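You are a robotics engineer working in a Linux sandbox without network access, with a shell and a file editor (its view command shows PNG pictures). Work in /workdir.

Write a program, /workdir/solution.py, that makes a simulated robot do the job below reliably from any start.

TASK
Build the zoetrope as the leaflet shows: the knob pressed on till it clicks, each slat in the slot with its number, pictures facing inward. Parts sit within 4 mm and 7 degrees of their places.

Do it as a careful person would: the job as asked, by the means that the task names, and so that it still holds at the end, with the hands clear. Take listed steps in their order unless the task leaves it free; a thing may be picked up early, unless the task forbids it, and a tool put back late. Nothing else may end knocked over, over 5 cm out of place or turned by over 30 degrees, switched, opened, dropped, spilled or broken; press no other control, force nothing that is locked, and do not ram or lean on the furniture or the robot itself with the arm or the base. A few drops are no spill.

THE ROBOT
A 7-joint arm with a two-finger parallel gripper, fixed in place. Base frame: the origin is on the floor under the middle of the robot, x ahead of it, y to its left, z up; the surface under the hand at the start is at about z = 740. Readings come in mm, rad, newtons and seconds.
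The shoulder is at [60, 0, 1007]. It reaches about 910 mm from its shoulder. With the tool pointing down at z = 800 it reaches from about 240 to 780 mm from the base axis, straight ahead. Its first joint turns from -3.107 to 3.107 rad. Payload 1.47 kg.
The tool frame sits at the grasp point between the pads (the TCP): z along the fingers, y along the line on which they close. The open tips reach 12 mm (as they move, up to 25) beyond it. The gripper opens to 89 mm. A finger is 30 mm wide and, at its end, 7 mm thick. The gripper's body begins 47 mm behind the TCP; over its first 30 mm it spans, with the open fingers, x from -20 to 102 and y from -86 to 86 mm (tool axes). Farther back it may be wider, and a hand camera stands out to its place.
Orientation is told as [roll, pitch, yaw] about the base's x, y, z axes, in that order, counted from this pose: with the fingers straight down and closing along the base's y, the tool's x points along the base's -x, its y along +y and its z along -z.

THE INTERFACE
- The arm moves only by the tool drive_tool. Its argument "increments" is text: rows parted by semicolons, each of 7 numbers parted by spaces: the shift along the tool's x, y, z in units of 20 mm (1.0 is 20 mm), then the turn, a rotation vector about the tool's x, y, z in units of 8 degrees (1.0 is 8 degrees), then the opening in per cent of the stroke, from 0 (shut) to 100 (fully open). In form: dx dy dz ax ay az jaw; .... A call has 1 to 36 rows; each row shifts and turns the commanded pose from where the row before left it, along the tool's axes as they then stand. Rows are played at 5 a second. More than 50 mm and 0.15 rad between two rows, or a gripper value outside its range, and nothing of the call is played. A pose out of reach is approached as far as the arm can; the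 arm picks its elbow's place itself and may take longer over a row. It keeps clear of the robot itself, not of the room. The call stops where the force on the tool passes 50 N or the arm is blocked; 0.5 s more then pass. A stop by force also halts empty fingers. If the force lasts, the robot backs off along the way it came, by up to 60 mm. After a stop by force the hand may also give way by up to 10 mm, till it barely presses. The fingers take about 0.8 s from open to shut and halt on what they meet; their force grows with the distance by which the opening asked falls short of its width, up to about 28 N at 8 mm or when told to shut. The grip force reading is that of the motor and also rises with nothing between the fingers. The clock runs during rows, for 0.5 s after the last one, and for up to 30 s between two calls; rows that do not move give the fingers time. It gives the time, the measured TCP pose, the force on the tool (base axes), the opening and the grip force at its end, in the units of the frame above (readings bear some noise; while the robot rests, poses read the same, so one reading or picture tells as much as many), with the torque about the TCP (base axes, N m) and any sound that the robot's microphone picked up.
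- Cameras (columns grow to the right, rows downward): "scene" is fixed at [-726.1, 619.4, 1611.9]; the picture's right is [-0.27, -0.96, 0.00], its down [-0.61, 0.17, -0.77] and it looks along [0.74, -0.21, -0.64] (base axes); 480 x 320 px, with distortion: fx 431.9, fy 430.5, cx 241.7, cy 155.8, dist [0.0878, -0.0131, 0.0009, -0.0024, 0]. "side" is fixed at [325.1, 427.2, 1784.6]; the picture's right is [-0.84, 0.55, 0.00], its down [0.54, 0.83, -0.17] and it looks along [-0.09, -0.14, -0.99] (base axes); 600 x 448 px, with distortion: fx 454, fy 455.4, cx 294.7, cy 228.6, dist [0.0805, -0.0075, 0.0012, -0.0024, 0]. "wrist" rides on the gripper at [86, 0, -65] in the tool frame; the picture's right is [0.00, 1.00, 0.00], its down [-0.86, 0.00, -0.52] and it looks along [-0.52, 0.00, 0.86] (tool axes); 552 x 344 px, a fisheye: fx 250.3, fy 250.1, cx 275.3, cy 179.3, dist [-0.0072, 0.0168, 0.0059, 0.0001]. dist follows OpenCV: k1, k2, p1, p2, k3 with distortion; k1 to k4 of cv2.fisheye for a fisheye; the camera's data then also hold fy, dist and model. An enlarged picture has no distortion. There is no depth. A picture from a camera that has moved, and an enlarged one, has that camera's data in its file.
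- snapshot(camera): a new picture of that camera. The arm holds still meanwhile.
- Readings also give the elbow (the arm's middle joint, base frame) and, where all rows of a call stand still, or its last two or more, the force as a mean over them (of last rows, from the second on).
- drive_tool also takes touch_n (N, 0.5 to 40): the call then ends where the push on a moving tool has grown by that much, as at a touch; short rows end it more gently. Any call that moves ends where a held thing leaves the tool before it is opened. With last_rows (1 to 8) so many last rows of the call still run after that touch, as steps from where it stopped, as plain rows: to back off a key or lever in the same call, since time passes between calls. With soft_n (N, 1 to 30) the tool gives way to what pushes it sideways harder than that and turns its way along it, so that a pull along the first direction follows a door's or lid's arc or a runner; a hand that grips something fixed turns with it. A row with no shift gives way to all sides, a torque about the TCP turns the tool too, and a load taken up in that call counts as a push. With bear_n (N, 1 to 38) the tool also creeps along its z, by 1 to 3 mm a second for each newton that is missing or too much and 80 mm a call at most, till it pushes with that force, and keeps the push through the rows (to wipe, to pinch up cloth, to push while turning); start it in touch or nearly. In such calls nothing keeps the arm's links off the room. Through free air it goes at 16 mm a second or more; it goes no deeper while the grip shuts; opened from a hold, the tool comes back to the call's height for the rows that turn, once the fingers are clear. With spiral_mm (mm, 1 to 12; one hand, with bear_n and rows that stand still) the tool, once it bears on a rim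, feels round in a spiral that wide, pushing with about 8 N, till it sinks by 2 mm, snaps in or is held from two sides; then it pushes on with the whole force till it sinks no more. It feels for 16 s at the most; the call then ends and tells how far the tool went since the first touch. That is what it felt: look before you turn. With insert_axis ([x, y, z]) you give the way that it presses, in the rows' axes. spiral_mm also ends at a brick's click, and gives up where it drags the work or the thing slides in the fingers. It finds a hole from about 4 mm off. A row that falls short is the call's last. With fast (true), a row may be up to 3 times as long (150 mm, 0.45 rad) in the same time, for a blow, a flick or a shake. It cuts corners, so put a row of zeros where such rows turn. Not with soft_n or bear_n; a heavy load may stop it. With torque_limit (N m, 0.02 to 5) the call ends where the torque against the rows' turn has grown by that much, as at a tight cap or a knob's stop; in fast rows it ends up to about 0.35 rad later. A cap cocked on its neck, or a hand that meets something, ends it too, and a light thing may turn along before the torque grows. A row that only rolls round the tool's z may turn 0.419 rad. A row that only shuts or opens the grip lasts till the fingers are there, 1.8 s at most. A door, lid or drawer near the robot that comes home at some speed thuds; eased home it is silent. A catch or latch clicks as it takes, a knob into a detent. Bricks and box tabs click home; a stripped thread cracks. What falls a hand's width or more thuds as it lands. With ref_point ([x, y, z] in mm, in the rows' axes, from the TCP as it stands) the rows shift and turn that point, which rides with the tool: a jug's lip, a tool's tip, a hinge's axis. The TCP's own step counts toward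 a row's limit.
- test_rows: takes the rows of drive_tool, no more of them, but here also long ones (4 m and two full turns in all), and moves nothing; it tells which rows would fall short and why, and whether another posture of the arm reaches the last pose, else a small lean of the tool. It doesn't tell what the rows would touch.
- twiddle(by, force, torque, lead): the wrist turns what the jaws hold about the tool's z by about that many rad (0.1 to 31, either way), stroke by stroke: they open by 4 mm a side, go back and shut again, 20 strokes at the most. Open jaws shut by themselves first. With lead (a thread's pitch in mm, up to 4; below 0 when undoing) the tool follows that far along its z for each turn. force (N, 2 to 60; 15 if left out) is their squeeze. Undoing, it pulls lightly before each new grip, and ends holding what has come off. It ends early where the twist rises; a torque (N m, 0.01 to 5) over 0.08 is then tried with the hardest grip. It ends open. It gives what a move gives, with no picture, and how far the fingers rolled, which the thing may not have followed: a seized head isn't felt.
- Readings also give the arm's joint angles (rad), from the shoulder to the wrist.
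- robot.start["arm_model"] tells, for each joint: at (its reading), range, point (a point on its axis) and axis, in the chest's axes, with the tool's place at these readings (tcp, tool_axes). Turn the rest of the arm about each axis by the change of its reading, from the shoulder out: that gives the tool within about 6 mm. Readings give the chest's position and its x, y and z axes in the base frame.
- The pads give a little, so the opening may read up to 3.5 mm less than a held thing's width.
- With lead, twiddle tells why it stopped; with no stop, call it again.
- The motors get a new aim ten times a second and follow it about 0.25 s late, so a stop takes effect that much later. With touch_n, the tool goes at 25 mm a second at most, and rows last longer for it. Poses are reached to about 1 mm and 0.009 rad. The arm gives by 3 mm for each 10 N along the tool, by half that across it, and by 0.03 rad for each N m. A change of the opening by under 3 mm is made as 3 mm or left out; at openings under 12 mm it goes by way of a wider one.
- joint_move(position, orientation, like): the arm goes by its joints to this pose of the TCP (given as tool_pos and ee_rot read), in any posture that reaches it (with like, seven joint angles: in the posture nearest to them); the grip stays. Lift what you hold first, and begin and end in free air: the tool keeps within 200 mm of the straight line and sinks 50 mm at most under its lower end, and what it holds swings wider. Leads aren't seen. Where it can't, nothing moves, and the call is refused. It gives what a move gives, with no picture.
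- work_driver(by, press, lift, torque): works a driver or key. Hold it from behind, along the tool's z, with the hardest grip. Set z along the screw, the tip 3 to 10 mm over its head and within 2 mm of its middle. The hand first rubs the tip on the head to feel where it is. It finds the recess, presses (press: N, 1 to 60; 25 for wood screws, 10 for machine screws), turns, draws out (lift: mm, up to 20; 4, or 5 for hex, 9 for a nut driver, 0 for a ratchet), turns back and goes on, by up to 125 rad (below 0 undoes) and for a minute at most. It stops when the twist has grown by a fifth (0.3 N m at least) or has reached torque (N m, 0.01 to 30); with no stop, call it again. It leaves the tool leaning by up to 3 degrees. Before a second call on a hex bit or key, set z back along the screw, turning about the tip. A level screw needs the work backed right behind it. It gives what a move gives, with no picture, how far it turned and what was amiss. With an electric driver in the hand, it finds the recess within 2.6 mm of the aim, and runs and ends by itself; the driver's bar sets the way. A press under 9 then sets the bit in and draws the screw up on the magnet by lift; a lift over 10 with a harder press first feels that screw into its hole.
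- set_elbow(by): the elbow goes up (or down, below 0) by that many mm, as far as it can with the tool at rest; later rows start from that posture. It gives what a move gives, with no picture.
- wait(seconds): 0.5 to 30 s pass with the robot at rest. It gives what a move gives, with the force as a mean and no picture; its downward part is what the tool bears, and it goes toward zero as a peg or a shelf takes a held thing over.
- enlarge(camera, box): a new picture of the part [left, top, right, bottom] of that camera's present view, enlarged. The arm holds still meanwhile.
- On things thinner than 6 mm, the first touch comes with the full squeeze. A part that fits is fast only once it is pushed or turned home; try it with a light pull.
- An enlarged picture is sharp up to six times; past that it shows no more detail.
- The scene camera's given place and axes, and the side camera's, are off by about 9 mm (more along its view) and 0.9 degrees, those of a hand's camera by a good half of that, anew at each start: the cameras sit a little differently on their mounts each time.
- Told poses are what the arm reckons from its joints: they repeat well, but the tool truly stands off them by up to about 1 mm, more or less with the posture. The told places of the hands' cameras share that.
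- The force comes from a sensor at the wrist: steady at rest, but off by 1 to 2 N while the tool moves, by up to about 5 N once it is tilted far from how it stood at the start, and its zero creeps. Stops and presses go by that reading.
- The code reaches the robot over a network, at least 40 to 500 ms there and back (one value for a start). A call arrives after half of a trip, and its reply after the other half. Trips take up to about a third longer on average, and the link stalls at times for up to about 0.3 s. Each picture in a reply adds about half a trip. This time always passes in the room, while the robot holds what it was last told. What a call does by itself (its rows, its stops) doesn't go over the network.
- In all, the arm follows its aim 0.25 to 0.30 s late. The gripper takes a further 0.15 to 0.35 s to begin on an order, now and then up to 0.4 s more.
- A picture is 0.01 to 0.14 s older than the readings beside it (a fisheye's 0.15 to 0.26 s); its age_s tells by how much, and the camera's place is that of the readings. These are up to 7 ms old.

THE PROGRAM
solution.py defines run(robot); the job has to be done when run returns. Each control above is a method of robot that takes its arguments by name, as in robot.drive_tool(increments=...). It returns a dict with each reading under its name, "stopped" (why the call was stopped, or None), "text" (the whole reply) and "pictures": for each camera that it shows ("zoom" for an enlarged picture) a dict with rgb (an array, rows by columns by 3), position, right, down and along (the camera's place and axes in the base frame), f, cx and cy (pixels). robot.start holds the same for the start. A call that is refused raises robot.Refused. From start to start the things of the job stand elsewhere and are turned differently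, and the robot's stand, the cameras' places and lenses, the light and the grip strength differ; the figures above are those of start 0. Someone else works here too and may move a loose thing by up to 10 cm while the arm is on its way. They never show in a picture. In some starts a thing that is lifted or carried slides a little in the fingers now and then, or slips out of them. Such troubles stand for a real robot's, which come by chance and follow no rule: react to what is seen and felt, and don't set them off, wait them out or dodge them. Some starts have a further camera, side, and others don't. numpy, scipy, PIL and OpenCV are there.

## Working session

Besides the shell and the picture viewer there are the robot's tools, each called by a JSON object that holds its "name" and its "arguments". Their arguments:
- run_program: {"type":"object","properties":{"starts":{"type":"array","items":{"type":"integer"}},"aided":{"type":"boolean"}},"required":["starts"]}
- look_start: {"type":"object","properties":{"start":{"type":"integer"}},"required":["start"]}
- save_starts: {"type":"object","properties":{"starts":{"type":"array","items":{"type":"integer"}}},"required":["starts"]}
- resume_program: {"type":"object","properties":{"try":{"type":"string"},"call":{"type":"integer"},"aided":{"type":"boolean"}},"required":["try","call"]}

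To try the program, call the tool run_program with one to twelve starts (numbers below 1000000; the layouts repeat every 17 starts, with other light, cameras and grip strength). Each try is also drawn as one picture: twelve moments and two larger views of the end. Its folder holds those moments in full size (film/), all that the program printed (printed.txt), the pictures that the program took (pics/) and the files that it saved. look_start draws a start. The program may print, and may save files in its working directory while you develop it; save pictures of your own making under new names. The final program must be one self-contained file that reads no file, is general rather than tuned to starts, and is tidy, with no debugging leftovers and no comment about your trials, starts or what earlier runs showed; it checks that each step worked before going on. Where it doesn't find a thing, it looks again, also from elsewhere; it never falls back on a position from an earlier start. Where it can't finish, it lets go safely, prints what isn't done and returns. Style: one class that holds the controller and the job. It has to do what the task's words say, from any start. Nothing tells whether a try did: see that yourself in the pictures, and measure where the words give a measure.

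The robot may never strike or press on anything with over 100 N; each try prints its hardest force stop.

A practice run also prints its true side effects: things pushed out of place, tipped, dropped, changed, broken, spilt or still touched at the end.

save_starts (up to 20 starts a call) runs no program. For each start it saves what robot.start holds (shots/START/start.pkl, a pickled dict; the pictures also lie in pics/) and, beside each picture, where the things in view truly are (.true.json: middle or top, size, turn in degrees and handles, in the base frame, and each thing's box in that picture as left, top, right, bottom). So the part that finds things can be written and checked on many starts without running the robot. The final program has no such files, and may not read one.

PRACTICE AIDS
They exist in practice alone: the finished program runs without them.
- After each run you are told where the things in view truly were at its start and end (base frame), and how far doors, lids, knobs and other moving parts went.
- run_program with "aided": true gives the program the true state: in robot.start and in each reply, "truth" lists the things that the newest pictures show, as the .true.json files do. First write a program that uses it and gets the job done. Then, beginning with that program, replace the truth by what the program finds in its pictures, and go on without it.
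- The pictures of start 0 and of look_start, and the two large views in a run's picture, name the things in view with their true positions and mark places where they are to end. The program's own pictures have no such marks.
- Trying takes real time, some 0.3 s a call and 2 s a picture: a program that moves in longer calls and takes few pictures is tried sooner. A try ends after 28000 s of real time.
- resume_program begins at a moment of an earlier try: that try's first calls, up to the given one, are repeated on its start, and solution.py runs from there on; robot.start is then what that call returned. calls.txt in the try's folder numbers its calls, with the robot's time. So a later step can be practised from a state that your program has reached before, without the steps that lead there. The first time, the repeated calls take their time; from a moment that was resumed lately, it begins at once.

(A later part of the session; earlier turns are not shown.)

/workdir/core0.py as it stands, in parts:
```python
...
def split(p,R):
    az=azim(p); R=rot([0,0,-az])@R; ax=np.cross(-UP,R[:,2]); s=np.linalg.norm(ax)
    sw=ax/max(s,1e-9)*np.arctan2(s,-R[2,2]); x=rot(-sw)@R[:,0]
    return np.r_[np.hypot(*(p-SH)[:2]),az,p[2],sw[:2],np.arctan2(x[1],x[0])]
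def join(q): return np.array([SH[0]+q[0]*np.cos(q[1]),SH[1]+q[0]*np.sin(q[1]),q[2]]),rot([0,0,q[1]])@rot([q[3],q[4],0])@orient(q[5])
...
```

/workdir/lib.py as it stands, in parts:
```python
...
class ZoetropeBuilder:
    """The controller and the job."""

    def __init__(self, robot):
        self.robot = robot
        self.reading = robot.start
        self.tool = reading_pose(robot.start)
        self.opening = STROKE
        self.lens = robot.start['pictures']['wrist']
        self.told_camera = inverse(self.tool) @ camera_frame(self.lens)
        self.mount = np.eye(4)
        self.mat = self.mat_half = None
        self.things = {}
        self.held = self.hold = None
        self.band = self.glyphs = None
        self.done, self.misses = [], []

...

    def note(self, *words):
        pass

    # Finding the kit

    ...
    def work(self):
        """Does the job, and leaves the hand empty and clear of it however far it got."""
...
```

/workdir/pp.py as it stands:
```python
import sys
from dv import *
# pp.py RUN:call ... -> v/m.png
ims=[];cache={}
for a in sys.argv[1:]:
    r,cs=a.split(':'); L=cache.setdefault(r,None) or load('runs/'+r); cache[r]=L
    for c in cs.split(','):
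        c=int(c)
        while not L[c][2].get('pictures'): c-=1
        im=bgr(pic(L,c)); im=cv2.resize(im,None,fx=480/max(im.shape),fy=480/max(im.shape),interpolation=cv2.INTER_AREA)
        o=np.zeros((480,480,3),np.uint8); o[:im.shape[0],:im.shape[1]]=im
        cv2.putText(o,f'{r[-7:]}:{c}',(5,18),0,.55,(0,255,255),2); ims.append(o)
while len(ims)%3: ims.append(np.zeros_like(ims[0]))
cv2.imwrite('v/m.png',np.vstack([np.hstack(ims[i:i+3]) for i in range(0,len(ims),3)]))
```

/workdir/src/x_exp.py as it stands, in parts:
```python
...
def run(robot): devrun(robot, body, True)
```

{"name": "resume_program", "arguments": {"try": "runs/027_start61", "call": 78, "aided": false}}

```text
start 61: the program ran to its end; ended at 240 s after 76 calls; force stops 0; side effects: none; picture: runs/028_start61/film.png
truly, at the start (base frame, mm): thrust collar middle [215.0, 375.0, 750.0], turned -48.0 degrees; ball bearing middle [393.0, 560.0, 753.0], turned -147.0 degrees; hub weight middle [77.0, 568.0, 754.0], turned -48.0 degrees; spacer sleeve middle [293.0, 493.0, 756.0], turned -88.0 degrees; slotted turntable middle [229.0, 668.0, 763.0], turned -18.0 degrees; picture slat one middle [565.0, 269.0, 789.0], turned -45.0 degrees; picture slat two middle [688.0, 301.0, 789.0], turned -45.0 degrees; picture slat three middle [441.0, 236.0, 789.0], turned -45.0 degrees; picture slat four middle [655.0, 178.0, 789.0], turned -45.0 degrees; picture slat five middle [532.0, 146.0, 789.0], turned -45.0 degrees; picture slat six middle [597.0, 392.0, 789.0], turned -45.0 degrees; picture slat seven middle [733.0, 256.0, 789.0], turned -45.0 degrees; picture slat eight middle [577.0, 101.0, 789.0], turned -45.0 degrees; picture slat nine middle [519.0, 314.0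, 789.0], turned -45.0 degrees; picture slat ten middle [487.0, 191.0, 789.0], turned -45.0 degrees; picture slat eleven middle [642.0, 347.0, 789.0], turned -45.0 degrees
truly, at the end (base frame, mm): thrust collar middle [453.0, 452.0, 788.0], turned -91.0 degrees; ball bearing middle [453.0, 453.0, 797.0], turned -148.0 degrees; hub weight middle [77.0, 568.0, 754.0], turned -48.0 degrees; spacer sleeve middle [293.0, 493.0, 756.0], turned -88.0 degrees; slotted turntable middle [229.0, 668.0, 763.0], turned -18.0 degrees; picture slat one middle [565.0, 269.0, 789.0], turned -45.0 degrees; picture slat two middle [688.0, 302.0, 789.0], turned -45.0 degrees; picture slat three middle [442.0, 237.0, 789.0], turned -45.0 degrees; picture slat four middle [655.0, 179.0, 789.0], turned -45.0 degrees; picture slat five middle [532.0, 146.0, 789.0], turned -45.0 degrees; picture slat six middle [597.0, 392.0, 789.0], turned -45.0 degrees; picture slat seven middle [733.0, 257.0, 789.0], turned -45.0 degrees; picture slat eight middle [578.0, 101.0, 789.0], turned -45.0 degrees; picture slat nine middle [520.0, 315.0, 789.0], turned -45.0 degrees; picture slat ten middle [487.0, 192.0, 789.0], turned -45.0 degrees; picture slat eleven middle [643.0, 347.0, 789.0], turned -45.0 degrees
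FINISHED real 271 s
```

```bash
cd /workdir && cut -c1-200 runs/028_start61/notes.txt; python3 pp.py 028_start61:$(grep -E "loose collar|is other" runs/028_start61/notes.txt | sed 's/^\[\([0-9]*\)\].*/\1/' | uniq | paste -sd,)
```

```text
[2] posture [ 0.43 -0.2   0.02  2.05  0.01  1.29 -0.01]
[5] is other collar bearing 0.99 0.15
[5] loose collar 1 [392.62 561.19 754.68] 5.36 0 0.58
[17] part collar 0.59 [215.26 377.35 752.57] 83.99 120
[20] loose collar 1 [213.76 376.15 751.97] 89.87 0.64 0.64
[20] grasp collar 4.62 [0] [397.79 770.41] [-22.69 -44.7  -26.91]
[24] posture [ 1.17 -0.2   0.02  2.05  0.01  1.29 -0.01]
[27] loose collar 2 [213.81 376.06 750.72] 89.56 0.65 0.62
[27] grasp collar 5.03 [0] [396.35 770.29] [-22.94 -44.93 -27.05]
[30] shut collar 20.40 27.50 [-0.1, 0.2, 0.5]
[31] set down collar 3.28 21.97 [224.89 498.45 779.47]
[39] loose collar 1 [215.13 489.9  754.44] 0.00 0.99 0.99
[39] grasp collar 0.99 [0] [513.87 776.4 ] [ -0.    -0.   -32.43]
[42] loose collar 2 [215.1  489.77 754.46] 0.00 0.97 0.95
[42] grasp collar 1.43 [0] [513.74 776.7 ] [ -0.     0.   -32.43]
[45] shut collar 20.70 28.30 [-0.3, -0.4, -0.1]
[49] spindle 0.98 [ 0.06 -0.14 -0.  ]
[49] hold collar 0.82 0.82 [-0.18 -1.03 -0.42] [ 0.    0.01 -0.  ]
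[52] down collar 0.00 10.48 [-0.1, -0.1, -0.1]
[55] seated collar 0.74 [ 0.2  -0.19  1.03] 0.07
[58] loose bearing 1 [392.2  561.06 753.94] 0.00 0.99 0.99
[58] grasp bearing 1.40 [0] [652.03 776.29] [ -0.     0.   -19.37]
[61] loose bearing 2 [392.09 560.99 754.  ] 0.00 0.94 0.89
[61] grasp bearing 1.39 [0] [651.91 776.59] [ -0.     0.   -19.38]
[64] shut bearing 25.50 27.20 [-0.3, -0.1, 0.1]
[69] spindle 0.98 [0.2  0.32 0.  ]
[69] hold bearing 0.93 0.93 [ 0.28 -0.96  0.07] [0.   0.01 0.  ]
[72] down bearing 0.00 1.12 [-1.7, -2.4, -0.5]
[75] seated bearing 0.77 [-0.16  0.24  0.66] 0.13
FINISHED
```

View /workdir/v/m.png

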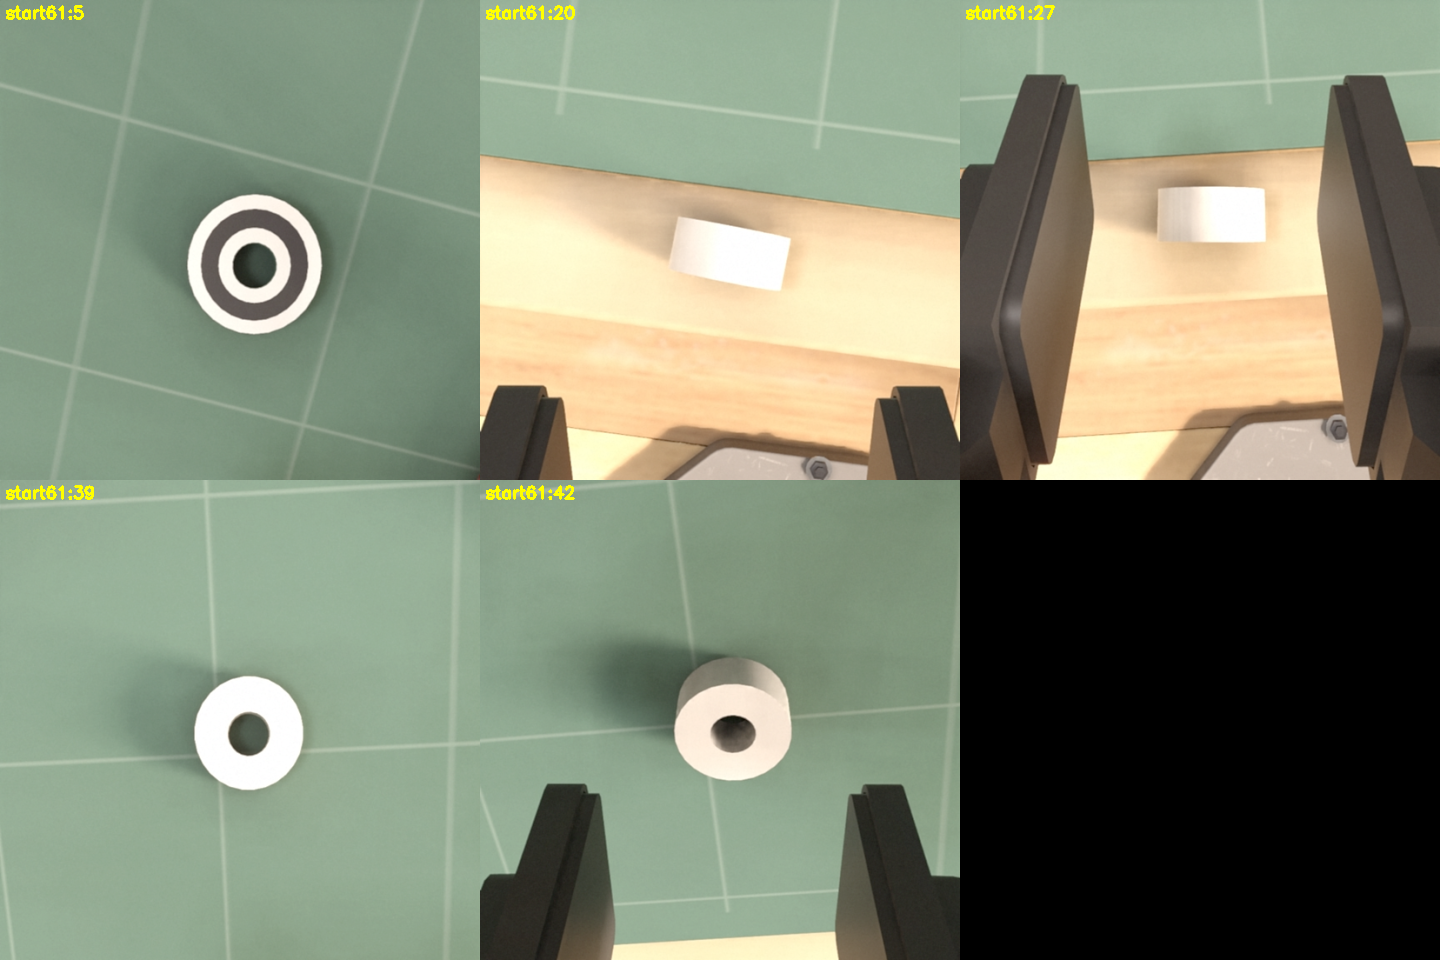

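```bash
cd /workdir && sed -n '/^def unit/,/^def is_green/p;/^def size_of/,/^def support/p;/^def edge_offsets/,/^def standing_out/p;/^def rough_turntable/,$p' src/a_head.py
```

```text
def unit(vectors):
    return vectors / (np.linalg.norm(vectors, axis=-1, keepdims=True) + 1e-12)


def wrap(angle):
    return (angle + np.pi) % (2 * np.pi) - np.pi


def bearing_of(vector):
    return np.arctan2(vector[1], vector[0])


def level(angle):
    return np.array([np.cos(angle), np.sin(angle), 0.])


def turn(vector):
    return Rotation.from_rotvec(vector).as_matrix()


def turn_vector(matrix):
    return Rotation.from_matrix(matrix).as_rotvec()


def pose(position=(0, 0, 0), rotation=np.eye(3)):
    matrix = np.eye(4)
    matrix[:3, :3], matrix[:3, 3] = rotation, position
    return matrix


def inverse(frame):
    return np.linalg.inv(frame)


def raised(frame, height):
    return pose(height * UP) @ frame


def turned(frame, vector):
    """A pose turned about its own origin and axes."""
    return frame @ pose(rotation=turn(vector))


def carry(frame, points):
    return np.asarray(points) @ frame[:3, :3].T + frame[:3, 3]


def tilt_of(frame):
    return np.arccos(np.clip(frame[2, 2], -1, 1))


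def distance(first, second):
    return np.linalg.norm(first[:3, 3] - second[:3, 3])


def offset_between(first, second):
    """The shift and the turn that lead from one pose to another, in the first one's axes."""
    step = inverse(first) @ second
    return step[:3, 3], turn_vector(step[:3, :3])


def span(reach, step=1.):
    return np.arange(-reach, reach + step / 2, step)


def apart(first, second):
    """The level distance between two poses."""
    return np.linalg.norm(first[:2, 3] - second[:2, 3])


def grid(*axes):
    return np.stack(np.meshgrid(*axes, indexing='ij'), -1).reshape(-1, len(axes)).astype(float)


def corners_of(size):
    return grid(*[(-.5, .5)] * 3) * size


def best_of(trials):
    """The one of the tuples that begins with the highest score."""
    return max(trials, key=lambda trial: trial[0])


# Pictures

def camera_frame(picture):
    left, _, right = np.linalg.svd(np.c_[picture['right'], picture['down'], picture['along']])
    return pose(picture['position'], left @ right)


def make_view(picture, mount=np.eye(4)):
    """A picture with the pose of its camera, corrected by the mount's error."""
    told = camera_frame(picture)
    rgb, f, cx, cy = (picture[key] for key in ('rgb', 'f', 'cx', 'cy'))
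    if np.any(picture.get('dist', 0)):
        lens = np.array([[f, 0, cx], [0, picture['fy'], cy], [0, 0, 1]])
        rgb = cv2.undistort(rgb, lens, np.array(picture['dist'], float))
    return SimpleNamespace(rgb=rgb, told=told, frame=told @ mount, f=f, centre=np.array([cx, cy]), cache={})


def project(view, points):
    local = (np.asarray(points) - view.frame[:3, 3]) @ view.frame[:3, :3]
    return view.centre + view.f * local[..., :2] / np.maximum(local[..., 2:], 1)


def on_level(view, pixels, height):
    rays = np.c_[(pixels - view.centre) / view.f, np.ones(len(pixels))] @ view.frame[:3, :3].T
    return view.frame[:3, 3] + rays * ((height - view.frame[2, 3]) / rays[:, 2:])


def within(view, pixels, margin=3):
    return ((pixels > margin) & (pixels < np.array(view.rgb.shape[1::-1]) - 1 - margin)).all(-1)


def pixels_per_mm(view, point):
    return view.f / max((point - view.frame[:3, 3]) @ view.frame[:3, 2], 1)


def flatten(view, plane, width, height, scale):
    """What the view shows of the plane's x and y, with its origin in the middle and y upward."""
    rows, columns = np.mgrid[:round(height * scale) + 1, :round(width * scale) + 1] / scale
    local = np.stack([columns - width / 2, height / 2 - rows, 0 * rows], -1)
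    pixels = project(view, carry(plane, local)).astype(np.float32)
    image = cv2.remap(view.rgb, pixels, None, cv2.INTER_LINEAR, borderMode=cv2.BORDER_REPLICATE)
    return image, within(view, pixels), local


def is_green(rgb):
def size_of(name):
    return HOLDER if name.startswith('holder') else SLAT


def round_outline(name, eye):
    """Points and tangents of the edges that an eye sees of a round thing, in the thing's frame."""
    cylinders, circles = ROUND[name]
    circles = [circle for circle in circles if abs(eye[2] - circle[1]) > .25 * np.linalg.norm(eye)]
    rims = [(radius, height) for radius, *ends in cylinders for height in ends]
    points, tangents = [], []
    for radius, height in circles + (rims[:-1] if name in ('knob', 'base') else rims):
        angles = np.linspace(0, 2 * np.pi, int(min(12 + 2 * radius, 90)), endpoint=False)
        points.append(np.c_[radius * np.cos(angles), radius * np.sin(angles), 0 * angles + height])
        tangents.append(np.c_[-np.sin(angles), np.cos(angles), 0 * angles])
    slope = np.hypot(*eye[:2]) / np.linalg.norm(eye)
    for (radius, bottom, top), side in product(cylinders, (-1, 1)):
        angle = bearing_of(eye) + side * np.arccos(min(radius / (np.hypot(*eye[:2]) + 1e-9), 1))
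        heights = np.linspace(bottom, top, int(min((top - bottom) * slope / 1.8, 16)) + 2)[1:-1]
        points.append(radius * level(angle) + np.outer(heights, UP))
        tangents.append(np.outer(np.ones_like(heights), UP))
    if name == 'turntable':
        for angle in np.arange(12) * np.pi / 6:
            points.append(grid(SLOT_EDGES, np.linspace(-17, 17, 6), [RIM]) @ turn(angle * UP).T)
            tangents.append(np.tile(level(angle + np.pi / 2), (len(points[-1]), 1)))
    points, tangents = np.vstack(points), np.vstack(tangents)
    rays = unit(eye - points) + 1e-9
    flat = (rays[:, :2] ** 2).sum(1)
    nearest = -(points[:, :2] * rays[:, :2]).sum(1) / flat
    seen = np.ones(len(points), bool)
    for radius, bottom, top in cylinders + BULK.get(name, []):
        square = nearest ** 2 - ((points[:, :2] ** 2).sum(1) - (radius - .02) ** 2) / flat
        chord = np.sqrt(np.maximum(square, 0))
        ends = (np.array([[bottom], [top]]) - points[:, 2]) / rays[:, 2]
        enters = np.maximum(np.maximum(nearest - chord, ends.min(0)), 0)
        seen &= np.minimum(nearest + chord, ends.max(0)) - enters < .05
    for (radius, _, top), (wider, *_) in zip(cylinders, cylinders[1:]):
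        if wider > radius:
            seen &= (points[:, 2] != top) | (np.hypot(*points[:, :2].T) > radius + .1)
    edges = [(points[seen], tangents[seen])] + ([rounded_rim(*rims[-1], eye)] if name == 'knob' else [])
    return map(np.vstack, zip(*edges))


def rounded_rim(radius, height, eye):
    """The same for the skyline of a rounded upper rim."""
    radial = np.array([level(angle) for angle in np.arange(36) * np.pi / 18])
    centres, tangents = (radius - FILLET) * radial + (height - FILLET) * UP, np.cross(UP, radial)
    normals = unit(np.cross(tangents, eye - centres))
    normals *= np.sign((normals * (radial + UP)).sum(1, keepdims=True))
    seen = np.minimum(normals[:, 2], (normals * radial).sum(1)) > -.15
    return (centres + FILLET * normals)[seen], tangents[seen]


def box_outline(name, eye):
    """The same for a holder, a slat or a slat's nearer side: x along its width, y out of its back, z up."""
    half = size_of(name) / 2
    edges, corners = [], []
    if name == 'slat side':
        corners = half * [(np.sign(eye[0]), *signs) for signs in ((-1, -1), (-1, 1), (1, 1), (1, -1))]
    else:
        for axis, signs in product(range(3), product((-1, 1), repeat=2)):
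            others = [other for other in range(3) if other != axis]
            faces = sum(sign * eye[other] > half[other] for sign, other in zip(signs, others))
            if faces == 1 or faces == 2 and axis == 1:
                ends = np.outer([-1, 1], half)
                ends[:, others] = signs * half[others]
                edges.append(ends)
    if name == 'slat' and eye[1] < -.2 * np.linalg.norm(eye):
        corners = np.array([[PICTURE_SIDE * side, -half[1], height] for side, height in
                            ((-1, PICTURE_BOTTOM), (-1, PICTURE_TOP), (1, PICTURE_TOP), (1, PICTURE_BOTTOM))])
    points, tangents = [], []
    for first, last in edges + list(zip(corners, np.roll(corners, 1, 0))):
        count = int(np.clip(np.linalg.norm(last - first) / 3, 4, 20))
        points.append(first + np.outer((np.arange(count) + .5) / count, last - first))
        tangents.append(np.tile(unit(last - first), (count, 1)))
    return np.vstack(points), np.vstack(tangents)


def outline(name, frame, view, keep=None):
    """A thing's visible edges: their points, pixels and normals in the picture."""
    eye = (view.frame[:3, 3] - frame[:3, 3]) @ frame[:3, :3]
    points, tangents = (round_outline if name in ROUND else box_outline)(name, eye)
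    points, tangents = carry(frame, points), tangents @ frame[:3, :3].T
    if keep:
        kept = keep(points, view)
        points, tangents = points[kept], tangents[kept]
    pixels = project(view, points)
    return points, pixels, unit(project(view, points + .01 * tangents) - pixels)[:, ::-1] * [1, -1]


def support(name, frame, views, shifts=np.zeros((1, 3)), slack=0., keep=None):
def edge_offsets(view, pixels, normals, reach):
    """How far along each normal the best edge lies, and a weight for it."""
    steps = np.arange(-reach - 1, reach + 1.1, .5)
    where = (pixels[:, None] + steps[:, None] * normals[:, None]).astype(np.float32)
    profile = cv2.remap(smoothed(view), where, None, cv2.INTER_CUBIC, borderMode=cv2.BORDER_REPLICATE)
    slope, steps = np.linalg.norm(profile[:, 2:] - profile[:, :-2], axis=2), steps[1:-1]
    before, middle, after = slope[:, :-2], slope[:, 1:-1], slope[:, 2:]
    merit = middle * (middle >= np.maximum(before, after)) / (1 + 2 * (steps[1:-1] / reach) ** 2)
    best = np.arange(len(pixels)), merit.argmax(1)
    fraction = (before - after)[best] / ((before - 2 * middle + after)[best] - 1e-6) / 4
    weights = merit[best] ** 2 / (merit[best] ** 2 + 6) * within(view, pixels)
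    return steps[1:-1][best[1]] + np.clip(fraction, -.25, .25), weights


def fit(name, frame, views, spread, reaches=(2, 1.5, 1, .7, .5, .5), keep=None, mount=None):
    """Moves a thing's outline onto the edges. spread: how far it may shift and turn, in its own axes.

    Given a mount, the camera's mount is fitted too, in place.
    """
    start = frame
    stiffness = np.r_[np.square(spread) ** -1., np.full(6, 1e12 if mount is None else 1e-3)]
    for reach in reaches:
        rows, offsets, weights, bounds = [], [], [], []
        for view in views:
            points, pixels, normals = outline(name, frame, view, keep)
            if not within(view, pixels).any():
                continue
            window = max(reach * pixels_per_mm(view, frame[:3, 3]), 2)
            offset, weight = edge_offsets(view, pixels, normals, window)
            seen, own = carry(inverse(view.frame), points), carry(inverse(frame), points)
            slope = np.c_[normals * view.f, -(normals * (pixels - view.centre)).sum(1)] / seen[:, 2:]
            own_slope = slope @ view.frame[:3, :3].T @ frame[:3, :3]
            rows.append(np.c_[own_slope, np.cross(own, own_slope), -slope, -np.cross(seen, slope)])
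            offsets.append(offset)
            weights.append(weight)
            bounds.append(np.full(len(offset), max(window / 4, .6)))
        if not rows:
            break
        rows, offsets, weights, bounds = map(np.concatenate, (rows, offsets, weights, bounds))
        back = inverse(frame) @ start
        pull = stiffness * np.r_[back[:3, 3], turn_vector(back[:3, :3]), np.zeros(6)]
        step = np.zeros(12)
        for scale in (3, 2, 1, 1, 1):
            weighted = rows.T * weights / (1 + ((offsets - rows @ step) / (scale * bounds)) ** 2)
            step = np.linalg.solve(weighted @ rows + np.diag(stiffness), weighted @ offsets + pull)
        frame = frame @ pose(step[:3], turn(step[3:6]))
        if mount is not None:
            mount[:] = mount @ pose(step[6:9], turn(step[9:]))
            for view in views:
                view.frame = view.told @ mount
    return frame


# Finding things

def find_mat(views, height):
    """The green mat's pose (x away from the robot) and half size."""
    points = []
    for view in views:
        patches = blobs(is_green(view.rgb), 3)
        for patch in patches:
            if len(patch) > .1 * len(patches[0]) and len(patch) > 300:
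                points.append(on_level(view, patch, height)[:, :2])
    if not points:
        return None
    centre, size, angle = cv2.minAreaRect(np.vstack(points).astype(np.float32))
    outward = level(angle * DEGREE + (np.pi / 2 if size[0] > size[1] else 0))
    outward *= np.sign(outward[:2] @ (centre - SHOULDER[:2]))
    mat = pose([*centre, height], turn(bearing_of(outward) * UP))
    local = (np.vstack(points) - centre) @ mat[:2, :2]
    sides = []
    for axis in (0, 1):
        bands = np.rint(local[:, 1 - axis] / 15)
        strips = [local[bands == band, axis] for band in np.unique(bands)]
        sides.append([np.percentile([strip.min() for strip in strips], 30),
                      np.percentile([strip.max() for strip in strips], 70)])
    return mat @ pose([*np.mean(sides, 1), 0]), np.diff(sides)[:, 0] / 2


def fit_mount(base, views, mount):
    """Fits the base and, in place, the camera's mount: first to the red patch's rim, then to all edges."""
    rims = [cv2.convexHull(blobs(is_red(view.rgb), 5)[0])[:, 0] for view in views]

    def misfit(values):
        mount[:] = pose(values[2:5], turn(values[5:] / 100))
        errors = [values[5:], values[2:5] / 20]
        for view, rim in zip(views, rims):
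            view.frame = view.told @ mount
            points = on_level(view, rim[within(view, rim)], base[2, 3] + 7)
            errors.append(np.linalg.norm(points[:, :2] - values[:2], axis=1) - BASE_RADIUS - .5)
        return np.concatenate(errors)

    values = least_squares(misfit, np.r_[base[:2, 3], np.zeros(6)], loss='soft_l1').x
    misfit(values)
    return fit('base', pose([*values[:2], base[2, 3]]), views, [9, 9, 9, 1e-4, 1e-4, 1e-4],
               (4, 3, 3, 2, 2, 1.5, 1, .7, .7), mount=mount)


def standing_out(view, plane, half):
def rough_turntable(views, mat, half):
    """Where a dark disc of the turntable's size lies, and in which view it shows best."""
    disc = cv2.circle(np.zeros((113, 113), np.float32), (56, 56), 55, -1, -1)
    cv2.circle(disc, (56, 56), 47, 1, -1)
    best, place = .45, None
    for view in views:
        plane = raised(mat, 12)
        image, shown, local = flatten(view, plane, *(2 * half + 160), .5)
        dark = (~is_green(image) & (np.ptp(image, axis=2) < 30) & (image.max(2) < 150) & shown).astype(np.float32)
        scores = cv2.filter2D(dark, -1, disc / (disc > 0).sum(), borderType=cv2.BORDER_CONSTANT)
        scores *= (np.abs(local[..., :2]) < half).all(2)
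        if scores.max() > best:
            best, place = scores.max(), carry(plane, local.reshape(-1, 3)[scores.argmax()])
    return None if place is None else pose([*place[:2], mat[2, 3] + depth_of('turntable', np.eye(3))])


def settle_turntable(view, table, floor, band):
    """Fits the loose turntable, which may rest on something with one side. Gives the support too."""
    steps = span(6), span(6), [0]
    for _ in range(2):
        score, table = settle('turntable', turn_to_numbers(view, table, band), [view], [5, 5, .01, .001, .001, .05], steps)
    fits = [(score + .05, table)]
    for tilt, side in grid(np.array([6, 14, 24]) * DEGREE, np.arange(8) * np.pi / 4) if score < .85 else ():
        rotation = turn(tilt * level(side)) @ table[:3, :3]
        frame = pose([*table[:2, 3], floor + depth_of('turntable', rotation)], rotation)
        for _ in range(2):
            score, frame = settle('turntable', turn_to_numbers(view, frame, band), [view], [5, 5, 5, .1, .1, .05], steps)
        fits.append((score, frame))
    return best_of(fits)


def slot_frame(number):
    """A seated slat's pose in the turntable's frame, whose x points at slot 1."""
    angle = (1 - number) * np.pi / 6
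    return pose(SLOT_RADIUS * level(angle) + (FLOOR + SLAT[2] / 2) * UP, turn((angle - np.pi / 2) * UP))


def strokes(grey):
    """The thin bright lines of a picture with 4 pixels a mm, from 0 to 1."""
    lines = cv2.morphologyEx(np.float32(grey), cv2.MORPH_TOPHAT, np.ones((17, 17)))
    return np.clip(lines / max(np.percentile(lines, 97), 1) * 1.4 - .4, 0, 1)


def number_band(view, table):
    """The turntable's ring of numbers, unrolled clockwise from its x at a quarter degree a column."""
    radii, angles = np.meshgrid(NUMBER_RADIUS + np.arange(36, -37, -1) / 4, np.arange(1440) * -DEGREE / 4, indexing='ij')
    local = np.stack([radii * np.cos(angles), radii * np.sin(angles), 0 * radii + FLOOR], -1)
    pixels = project(view, carry(table, local)).astype(np.float32)
    return strokes(cv2.remap(view.rgb, pixels, None, cv2.INTER_LINEAR).min(2))


def turn_to_numbers(view, table, band=None):
    """Turns a turntable's pose so that its x points at the 1: by a known band, or by the wide 10, 11, 12."""
    seen = number_band(view, table)
    if band is not None:
        spectrum = (np.fft.rfft(seen) * np.fft.rfft(band).conj()).sum(0)
        return turned(table, -np.fft.irfft(spectrum).argmax() * DEGREE / 4 * UP)
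    ink = seen.sum(0)
    first = round(-np.angle(np.fft.rfft(ink)[12]) / 12 / DEGREE * 4)
    widths = np.roll(ink, 60 - first).reshape(12, 120) @ np.linspace(-1, 1, 120) ** 2
    first += 120 * np.argmax(sum(np.roll(widths, back) for back in (1, 2, 3)))
    return turned(table, -first * DEGREE / 4 * UP)


def glyph(ink):
    """A number's strokes, cut out and brought to one height."""
    count, labels, stats, _ = cv2.connectedComponentsWithStats((ink > .35).astype(np.uint8))
    if count < 2:
        return np.zeros((24, 44), np.float32)
    tall = 1 + np.flatnonzero(stats[1:, cv2.CC_STAT_HEIGHT] > .7 * stats[1:, cv2.CC_STAT_HEIGHT].max())
    left, top, width, height = cv2.boundingRect(np.isin(labels, tall).astype(np.uint8))
    scale = height / 20
    cut = np.array([[scale, 0, left + (width - 1) / 2 - 21.5 * scale], [0, scale, top + (height - 1) / 2 - 11.5 * scale]])
    image = cv2.warpAffine(cv2.GaussianBlur(ink, (0, 0), scale), cut, (44, 24), flags=cv2.WARP_INVERSE_MAP | cv2.INTER_LINEAR)
    return (image - image.mean()) / (np.linalg.norm(image - image.mean()) + 1e-6)


def table_glyphs(view, table):
    planes = [table @ slot_frame(number) @ pose([0, NUMBER_RADIUS - SLOT_RADIUS, -SLAT[2] / 2]) for number in range(1, 13)]
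    return [glyph(strokes(flatten(view, plane, 23, 17, 4)[0].min(2))) for plane in planes]


def slat_glyph(view, slat):
    """The number in the upper part of a slat's picture."""
    plane = slat @ pose([5, -SLAT[1] / 2, 28.5], turn([np.pi / 2, 0, 0]))
    return glyph(strokes(-60 * np.log(flatten(view, plane, 25, 18, 4)[0].max(2) + 10.)))
```

```bash
cd /workdir && cat src/b_arm.py; cat src/x_trouble.py
```

```text
# The arm and the gripper

def tool_pose(position, heading, lean=0.):
    """Fingers down and the camera toward the heading, then the fingers swung toward it by lean."""
    return pose(position, turn((heading + np.pi) * UP) @ FINGERS_DOWN @ turn([0, lean, 0]))


def to_polar(tool):
    """Radius, azimuth, height, swing and heading: paths in these keep the last joint in its range."""
    offset = tool[:3, 3] - SHOULDER
    azimuth = bearing_of(offset)
    rotation = turn(-azimuth * UP) @ tool[:3, :3]
    swing = unit(np.cross(rotation[:, 2], UP)) * np.arccos(np.clip(-rotation[2, 2], -1, 1))
    heading = bearing_of(turn(-swing) @ rotation[:, 0])
    return np.r_[np.hypot(*offset[:2]), azimuth, tool[2, 3], swing[:2], heading]


def from_polar(polar):
    radius, azimuth, height, *swing, heading = polar
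    rotation = turn(azimuth * UP) @ turn([*swing, 0]) @ tool_pose((0, 0, 0), heading)[:3, :3]
    return pose(SHOULDER * [1, 1, 0] + radius * level(azimuth) + height * UP, rotation)


def reachable(tool, spare=0):
    wrist = tool[:3, 3] - WRIST_BACK * tool[:3, 2] - SHOULDER
    x, y, z = wrist @ tool[:3, :3]
    return (np.hypot(z, np.hypot(x, y) - WRIST_OFFSET) < ARM_LENGTH - spare
            and abs(np.arctan2(y, x)) < HEADING_LIMIT and abs(to_polar(tool)[5]) < HEADING_LIMIT
            and np.hypot(*wrist[:2]) > 215 and np.hypot(*(tool[:3, 3] - SHOULDER)[:2]) > 200)


def pad_way(tool):
    """The way upward in the plane of the pads, scaled to rise by 1."""
    way = UP - tool[2, 1] * tool[:3, 1]
    return way / way[2]


def withdrawn(tool, height):
    return pose(height * pad_way(tool)) @ tool


def fingertips(opening):
    """How far the tips stand beyond the TCP."""
    return np.sqrt(55 ** 2 - (opening / 2 - 8.9) ** 2) - 30


def loft(*sections):
    """Points over the skin of a body, given by rectangles (z, x from, x to, y from, y to) from its lowest on."""
    points = []
    for first, last in zip(sections, sections[1:]):
        for z, *sides in np.linspace(first, last, int(np.abs(np.subtract(last, first)).max() / 7) + 2):
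            xs, ys = (np.linspace(*ends, int(abs(ends[1] - ends[0]) / 7) + 2) for ends in (sides[:2], sides[2:]))
            points += [grid(xs, sides[2:] if points else ys, [z]), grid(sides[:2], ys[1:-1], [z])]
    return np.vstack(points)


@lru_cache
def hand_points(opening, closed=None):
    """Points over the hand in the tool's frame, from an opening down to a closed one."""
    closed = opening if closed is None else closed
    tips, inner = max(fingertips(opening), fingertips(closed)), closed / 2
    finger = loft(*((tips - back, -half, half, inner, opening / 2 + thickness) for back, half, thickness in
                    ((0, 15.5, 7), (17, 15.5, 8), (21, 17, 14), (30, 17, 20), (40, 17, 31), (50, 15, 42), (72, 10, 51))))
    body = loft((-47, -22, 22, -52, 52), (-80, -30, 30, -54, 54), (-150, -38, 38, -50, 50), (-175, -46, 46, -60, 60))
    plug = loft((-80, -56, -30, -18, 18), (-120, -56, -30, -18, 18))
    camera = loft(*((z, near, far, -14, 14) for z, near, far in
                    ((-58, 92, 100), (-72, 74, 108), (-83, 70, 112), (-96, 55, 92), (-125, 25, 45))))
    wrist = [radius * level(angle) - back * UP for back, radius in ((185, 80), (200, 115)) for angle in np.arange(0, 6.3, .07)]
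    return np.vstack([finger, finger * [1, -1, 1], body, plug, camera, wrist])


def pieces_of(name):
    """Points round each convex piece of a thing, in its own frame."""
    if name not in ROUND:
        return [grid(*(np.linspace(-size / 2, size / 2, count) for size, count in zip(size_of(name), (5, 2, 9))))]
    cylinders = ROUND[name][0] + BULK.get(name, [])
    pieces = [np.array([radius * level(angle) + height * UP for height in ends
                        for angle in np.linspace(0, 2 * np.pi, int(radius) + 8)]) for radius, *ends in cylinders]
    if name == 'turntable':
        pieces[-1][:, 2] = np.minimum(pieces[-1][:, 2], FLOOR)
        pieces += [grid(SLOT_EDGES[::3], span(24, 48), (FLOOR, RIM)) @ turn(angle * UP) for angle in np.arange(12) * np.pi / 6]
    return pieces


def width_of(name, hold=None):
    """A thing's width between the pads; a slat's depends on its pose in the tool's frame."""
    return 2 * ROUND[name][0][-1][0] if name in ROUND else SLAT[np.argmax(np.abs(hold[1, :3]))]


def between_pads(hold, name):
    """A thing's pose in the tool's frame once the pads have centred and squared it."""
    if name in ROUND:
        square = np.cross(hold[:3, 2], unit(hold[:3, 2] * [1, 0, 1]))
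    else:
        across = hold[:3, np.argmax(np.abs(hold[1, :3]))]
        square = np.cross(across, [0, np.sign(across[1]), 0])
    return pose(hold[:3, 3] * [1, 0, 1], turn(square) @ hold[:3, :3])


def slat_grip(side, lean):
    """The tool's pose in a slat's frame when it holds it by its upper end."""
    middle = tool_pose((SLAT[2] - SLAT_OVERLAP) / 2 * UP, side, lean)
    return middle @ pose((SLAT_OVERLAP / 2 - fingertips(SLAT[1])) * UP)


def edge_grip(width, side, slant, height, offset):
    """The same when it holds it across its x, at that height of the slat and that far off the pads' middle."""
    return tool_pose(height * UP, side * np.pi / 2, slant) @ pose([offset, 0, 8 - fingertips(width)])


def levelled(frame, width):
    """A pose tipped till its x is level, and lowered to the lower end of that width."""
    across = frame[:3, 0]
    rotation = turn(np.cross(across, unit(across * [1, 1, 0]))) @ frame[:3, :3]
    return pose(frame[:3, 3] - abs(across[2]) * width / 2 * UP, rotation)


def opening_for(width):
    return min(width + GAP, STROKE)


def fingertips_on(point, heading, lean):
    """The tool's pose in which the shut fingertips touch a level face at this point."""
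    return tool_pose(point, heading, lean) @ pose([15 * np.sign(lean), 0, -fingertips(0)])


def joints_pose(start, angles):
    """The tool's pose at these joint angles."""
    model = start['arm_model']
    frame = pose(start['chest position'])
    for point, axis, change in zip(np.array(model['point']), np.array(model['axis']), angles - model['at']):
        frame = frame @ pose(point, turn(change * axis)) @ pose(-point)
    return frame @ pose(model['tcp'], np.transpose(model['tool_axes']))


def reading_pose(reading):
    return pose(reading['tool_pos'], Rotation.from_euler('xyz', reading['ee_rot']).as_matrix() @ FINGERS_DOWN)

def body(b):
    rng=np.random.default_rng(int(abs(b.tool[0,3]*b.tool[1,3])*1000)%100000+int(b.lens['rgb'].sum()%1000))
    left=set(rng.choice(STACK,NROUND,replace=False,p=np.array([1,1,1.5,2,2,2])/9.5))|set(rng.choice(SLATS,NSLAT,replace=False))
    left={str(n) for n in left}; b.note('PLAN',sorted(left)); real=b.robot; st={}
    class Faulty:
        start=real.start; Refused=real.Refused
        def __getattr__(s,n): return getattr(real,n)
        def drive_tool(s,increments,**k):
            if b.held in left:
                rows=increments.split(';'); now=b.reading['t']
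                if b.held not in st: st[b.held]=now+rng.uniform(.3,4.6)
                n=max(int((st[b.held]-now-.3)/.2)-2,0)
                if n<len(rows):
                    jaw=(width_of(b.held,b.hold)+7)/STROKE*100; left.remove(b.held)
                    rows=(rows+['0 0 0 0 0 0 0']*5)[:n+5]
                    rows[n:]=[r.rsplit(' ',1)[0]+' %.1f'%jaw for r in rows[n:]]
                    r=dict(real.drive_tool(increments=';'.join(rows))); r['text']+='\nleft the tool'; b.note('RELEASE',b.held); return r
            return real.drive_tool(increments=increments,**k)
    b.robot=Faulty(); b.work()
NROUND,NSLAT=2,4
def run(robot): devrun(robot, body)
```

```bash
cd /workdir && cat > final.py <<'E'
"""Writes the tidy file: the same source without the notes."""
import ast, sys
src = ''.join(open(f'src/{n}.py').read() for n in ('a_head', 'b_arm', 'c_class', 'd_job'))
src = src.replace("    def note(self, *words):\n        pass\n\n", "").replace(' as why:', ':')
lines = src.split('\n'); drop = set()
for node in ast.walk(ast.parse(src)):
    if isinstance(node, ast.Expr) and isinstance(node.value, ast.Call) and getattr(node.value.func, 'attr', '') == 'note':
        drop |= set(range(node.lineno - 1, node.end_lineno))
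src = '\n'.join(l for i, l in enumerate(lines) if i not in drop).rstrip() + '\n\n\ndef run(robot):\n    ZoetropeBuilder(robot).work()\n'
tree = ast.parse(src)
open(sys.argv[1], 'w').write(src)
for i, l in enumerate(src.split('\n')):
    if len(l) > 120: print('LONG', i + 1, len(l), l.strip()[:60])
names = [n.id for n in ast.walk(tree) if isinstance(n, ast.Name) and isinstance(n.ctx, ast.Load)] + [n.attr for n in ast.walk(tree) if isinstance(n, ast.Attribute) and isinstance(n.ctx, ast.Load)]
for n in ast.walk(tree):
    if isinstance(n, ast.FunctionDef):
        if n.name not in names and n.name not in ('run', '__init__'): print('UNUSED def', n.name)
        loads = {m.id for m in ast.walk(n) if isinstance(m, ast.Name) and isinstance(m.ctx, ast.Load)}
        for m in ast.walk(n):
            if isinstance(m, ast.Name) and isinstance(m.ctx, ast.Store) and m.id not in loads and m.id != '_': print('UNUSED var', n.name, m.id)
            if isinstance(m, ast.arg) and m.arg not in loads and m.arg[0] != '_' and m.arg != 'self': print('UNUSED arg', n.name, m.arg)
for n in tree.body:
    if isinstance(n, (ast.Assign, ast.Import, ast.ImportFrom)):
        ids = [m.id for m in ast.walk(n) if isinstance(m, ast.Name) and isinstance(m.ctx, ast.Store)] if isinstance(n, ast.Assign) else [a.asname or a.name for a in n.names]
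        for i in ids:
            if i not in names: print('UNUSED global', i)
print(len(src.split('\n')), 'lines')
E
python3 final.py /tmp/final.py
```

```text
LONG 642 123 trials = np.c_[random.choice(seeds[:, :2], count, p=weights 
LONG 699 123 score, table = settle('turntable', turn_to_numbers(view, tab
LONG 705 121 score, frame = settle('turntable', turn_to_numbers(view, fra
LONG 724 121 radii, angles = np.meshgrid(NUMBER_RADIUS + np.arange(36, -3
LONG 751 122 cut = np.array([[scale, 0, left + (width - 1) / 2 - 21.5 * s
LONG 752 126 image = cv2.warpAffine(cv2.GaussianBlur(ink, (0, 0), scale),
LONG 757 123 planes = [table @ slot_frame(number) @ pose([0, NUMBER_RADIU
LONG 829 121 ((0, 15.5, 7), (17, 15.5, 8), (21, 17, 14), (30, 17, 20), (4
LONG 834 127 wrist = [radius * level(angle) - back * UP for back, radius 
LONG 847 127 pieces += [grid(SLOT_EDGES[::3], span(24, 48), (FLOOR, RIM))
LONG 975 121 return place[2] - z + np.roll([FLOOR, FLOOR + 5, RIM, RIM - 
LONG 1251 134 sightings = [(strength, place, view) for view, area in produ
LONG 1253 125 if self.in_sight(place, view.frame[:3, 3], under) and all(np
LONG 1317 124 score, frame = search_part(name, place, views, place[2] - de
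LONG 1324 123 level_score, upright = settle(name, upright, views, [2, 2, .
LONG 1422 121 """Measures a round thing from above and again from the hand
LONG 1502 128 frames = [turned(raised(axis, -drop), twist * UP) @ inverse(
LONG 1804 121 frame = pose([*frame[:2, 3], floor], turn(np.cross(frame[:3,
LONG 1841 127 for side, slant, share, offset in product((-1, 1), span(170,
LONG 1874 123 score, frame = best_of([settle('slat', turned(tool @ hold, [
LONG 1878 124 score, found = settle('holder', holder, [view], [1, 1, .001,
LONG 1891 121 grip = tool_pose(np.r_[frame[:2, 3], self.mat[2, 3]], bearin
LONG 1899 146 for x, y, spin in sorted(grid(span(96, 8), span(96, 8), span
LONG 1908 139 if leads and all(reachable(raised(move @ tool, 25), 10) and 
LONG 1912 131 self.drive([move @ self.tool for move in path[1:]], pace=3, 
LONG 1960 138 score, found = settle_standing(frame, view, (span(1.5, .5), 
LONG 1990 138 score, frame = settle_standing(slot, view, (span(3, .75), sp
UNUSED var measure_hold first
UNUSED arg stand name
UNUSED var shows_in_slot frame
2094 lines
```

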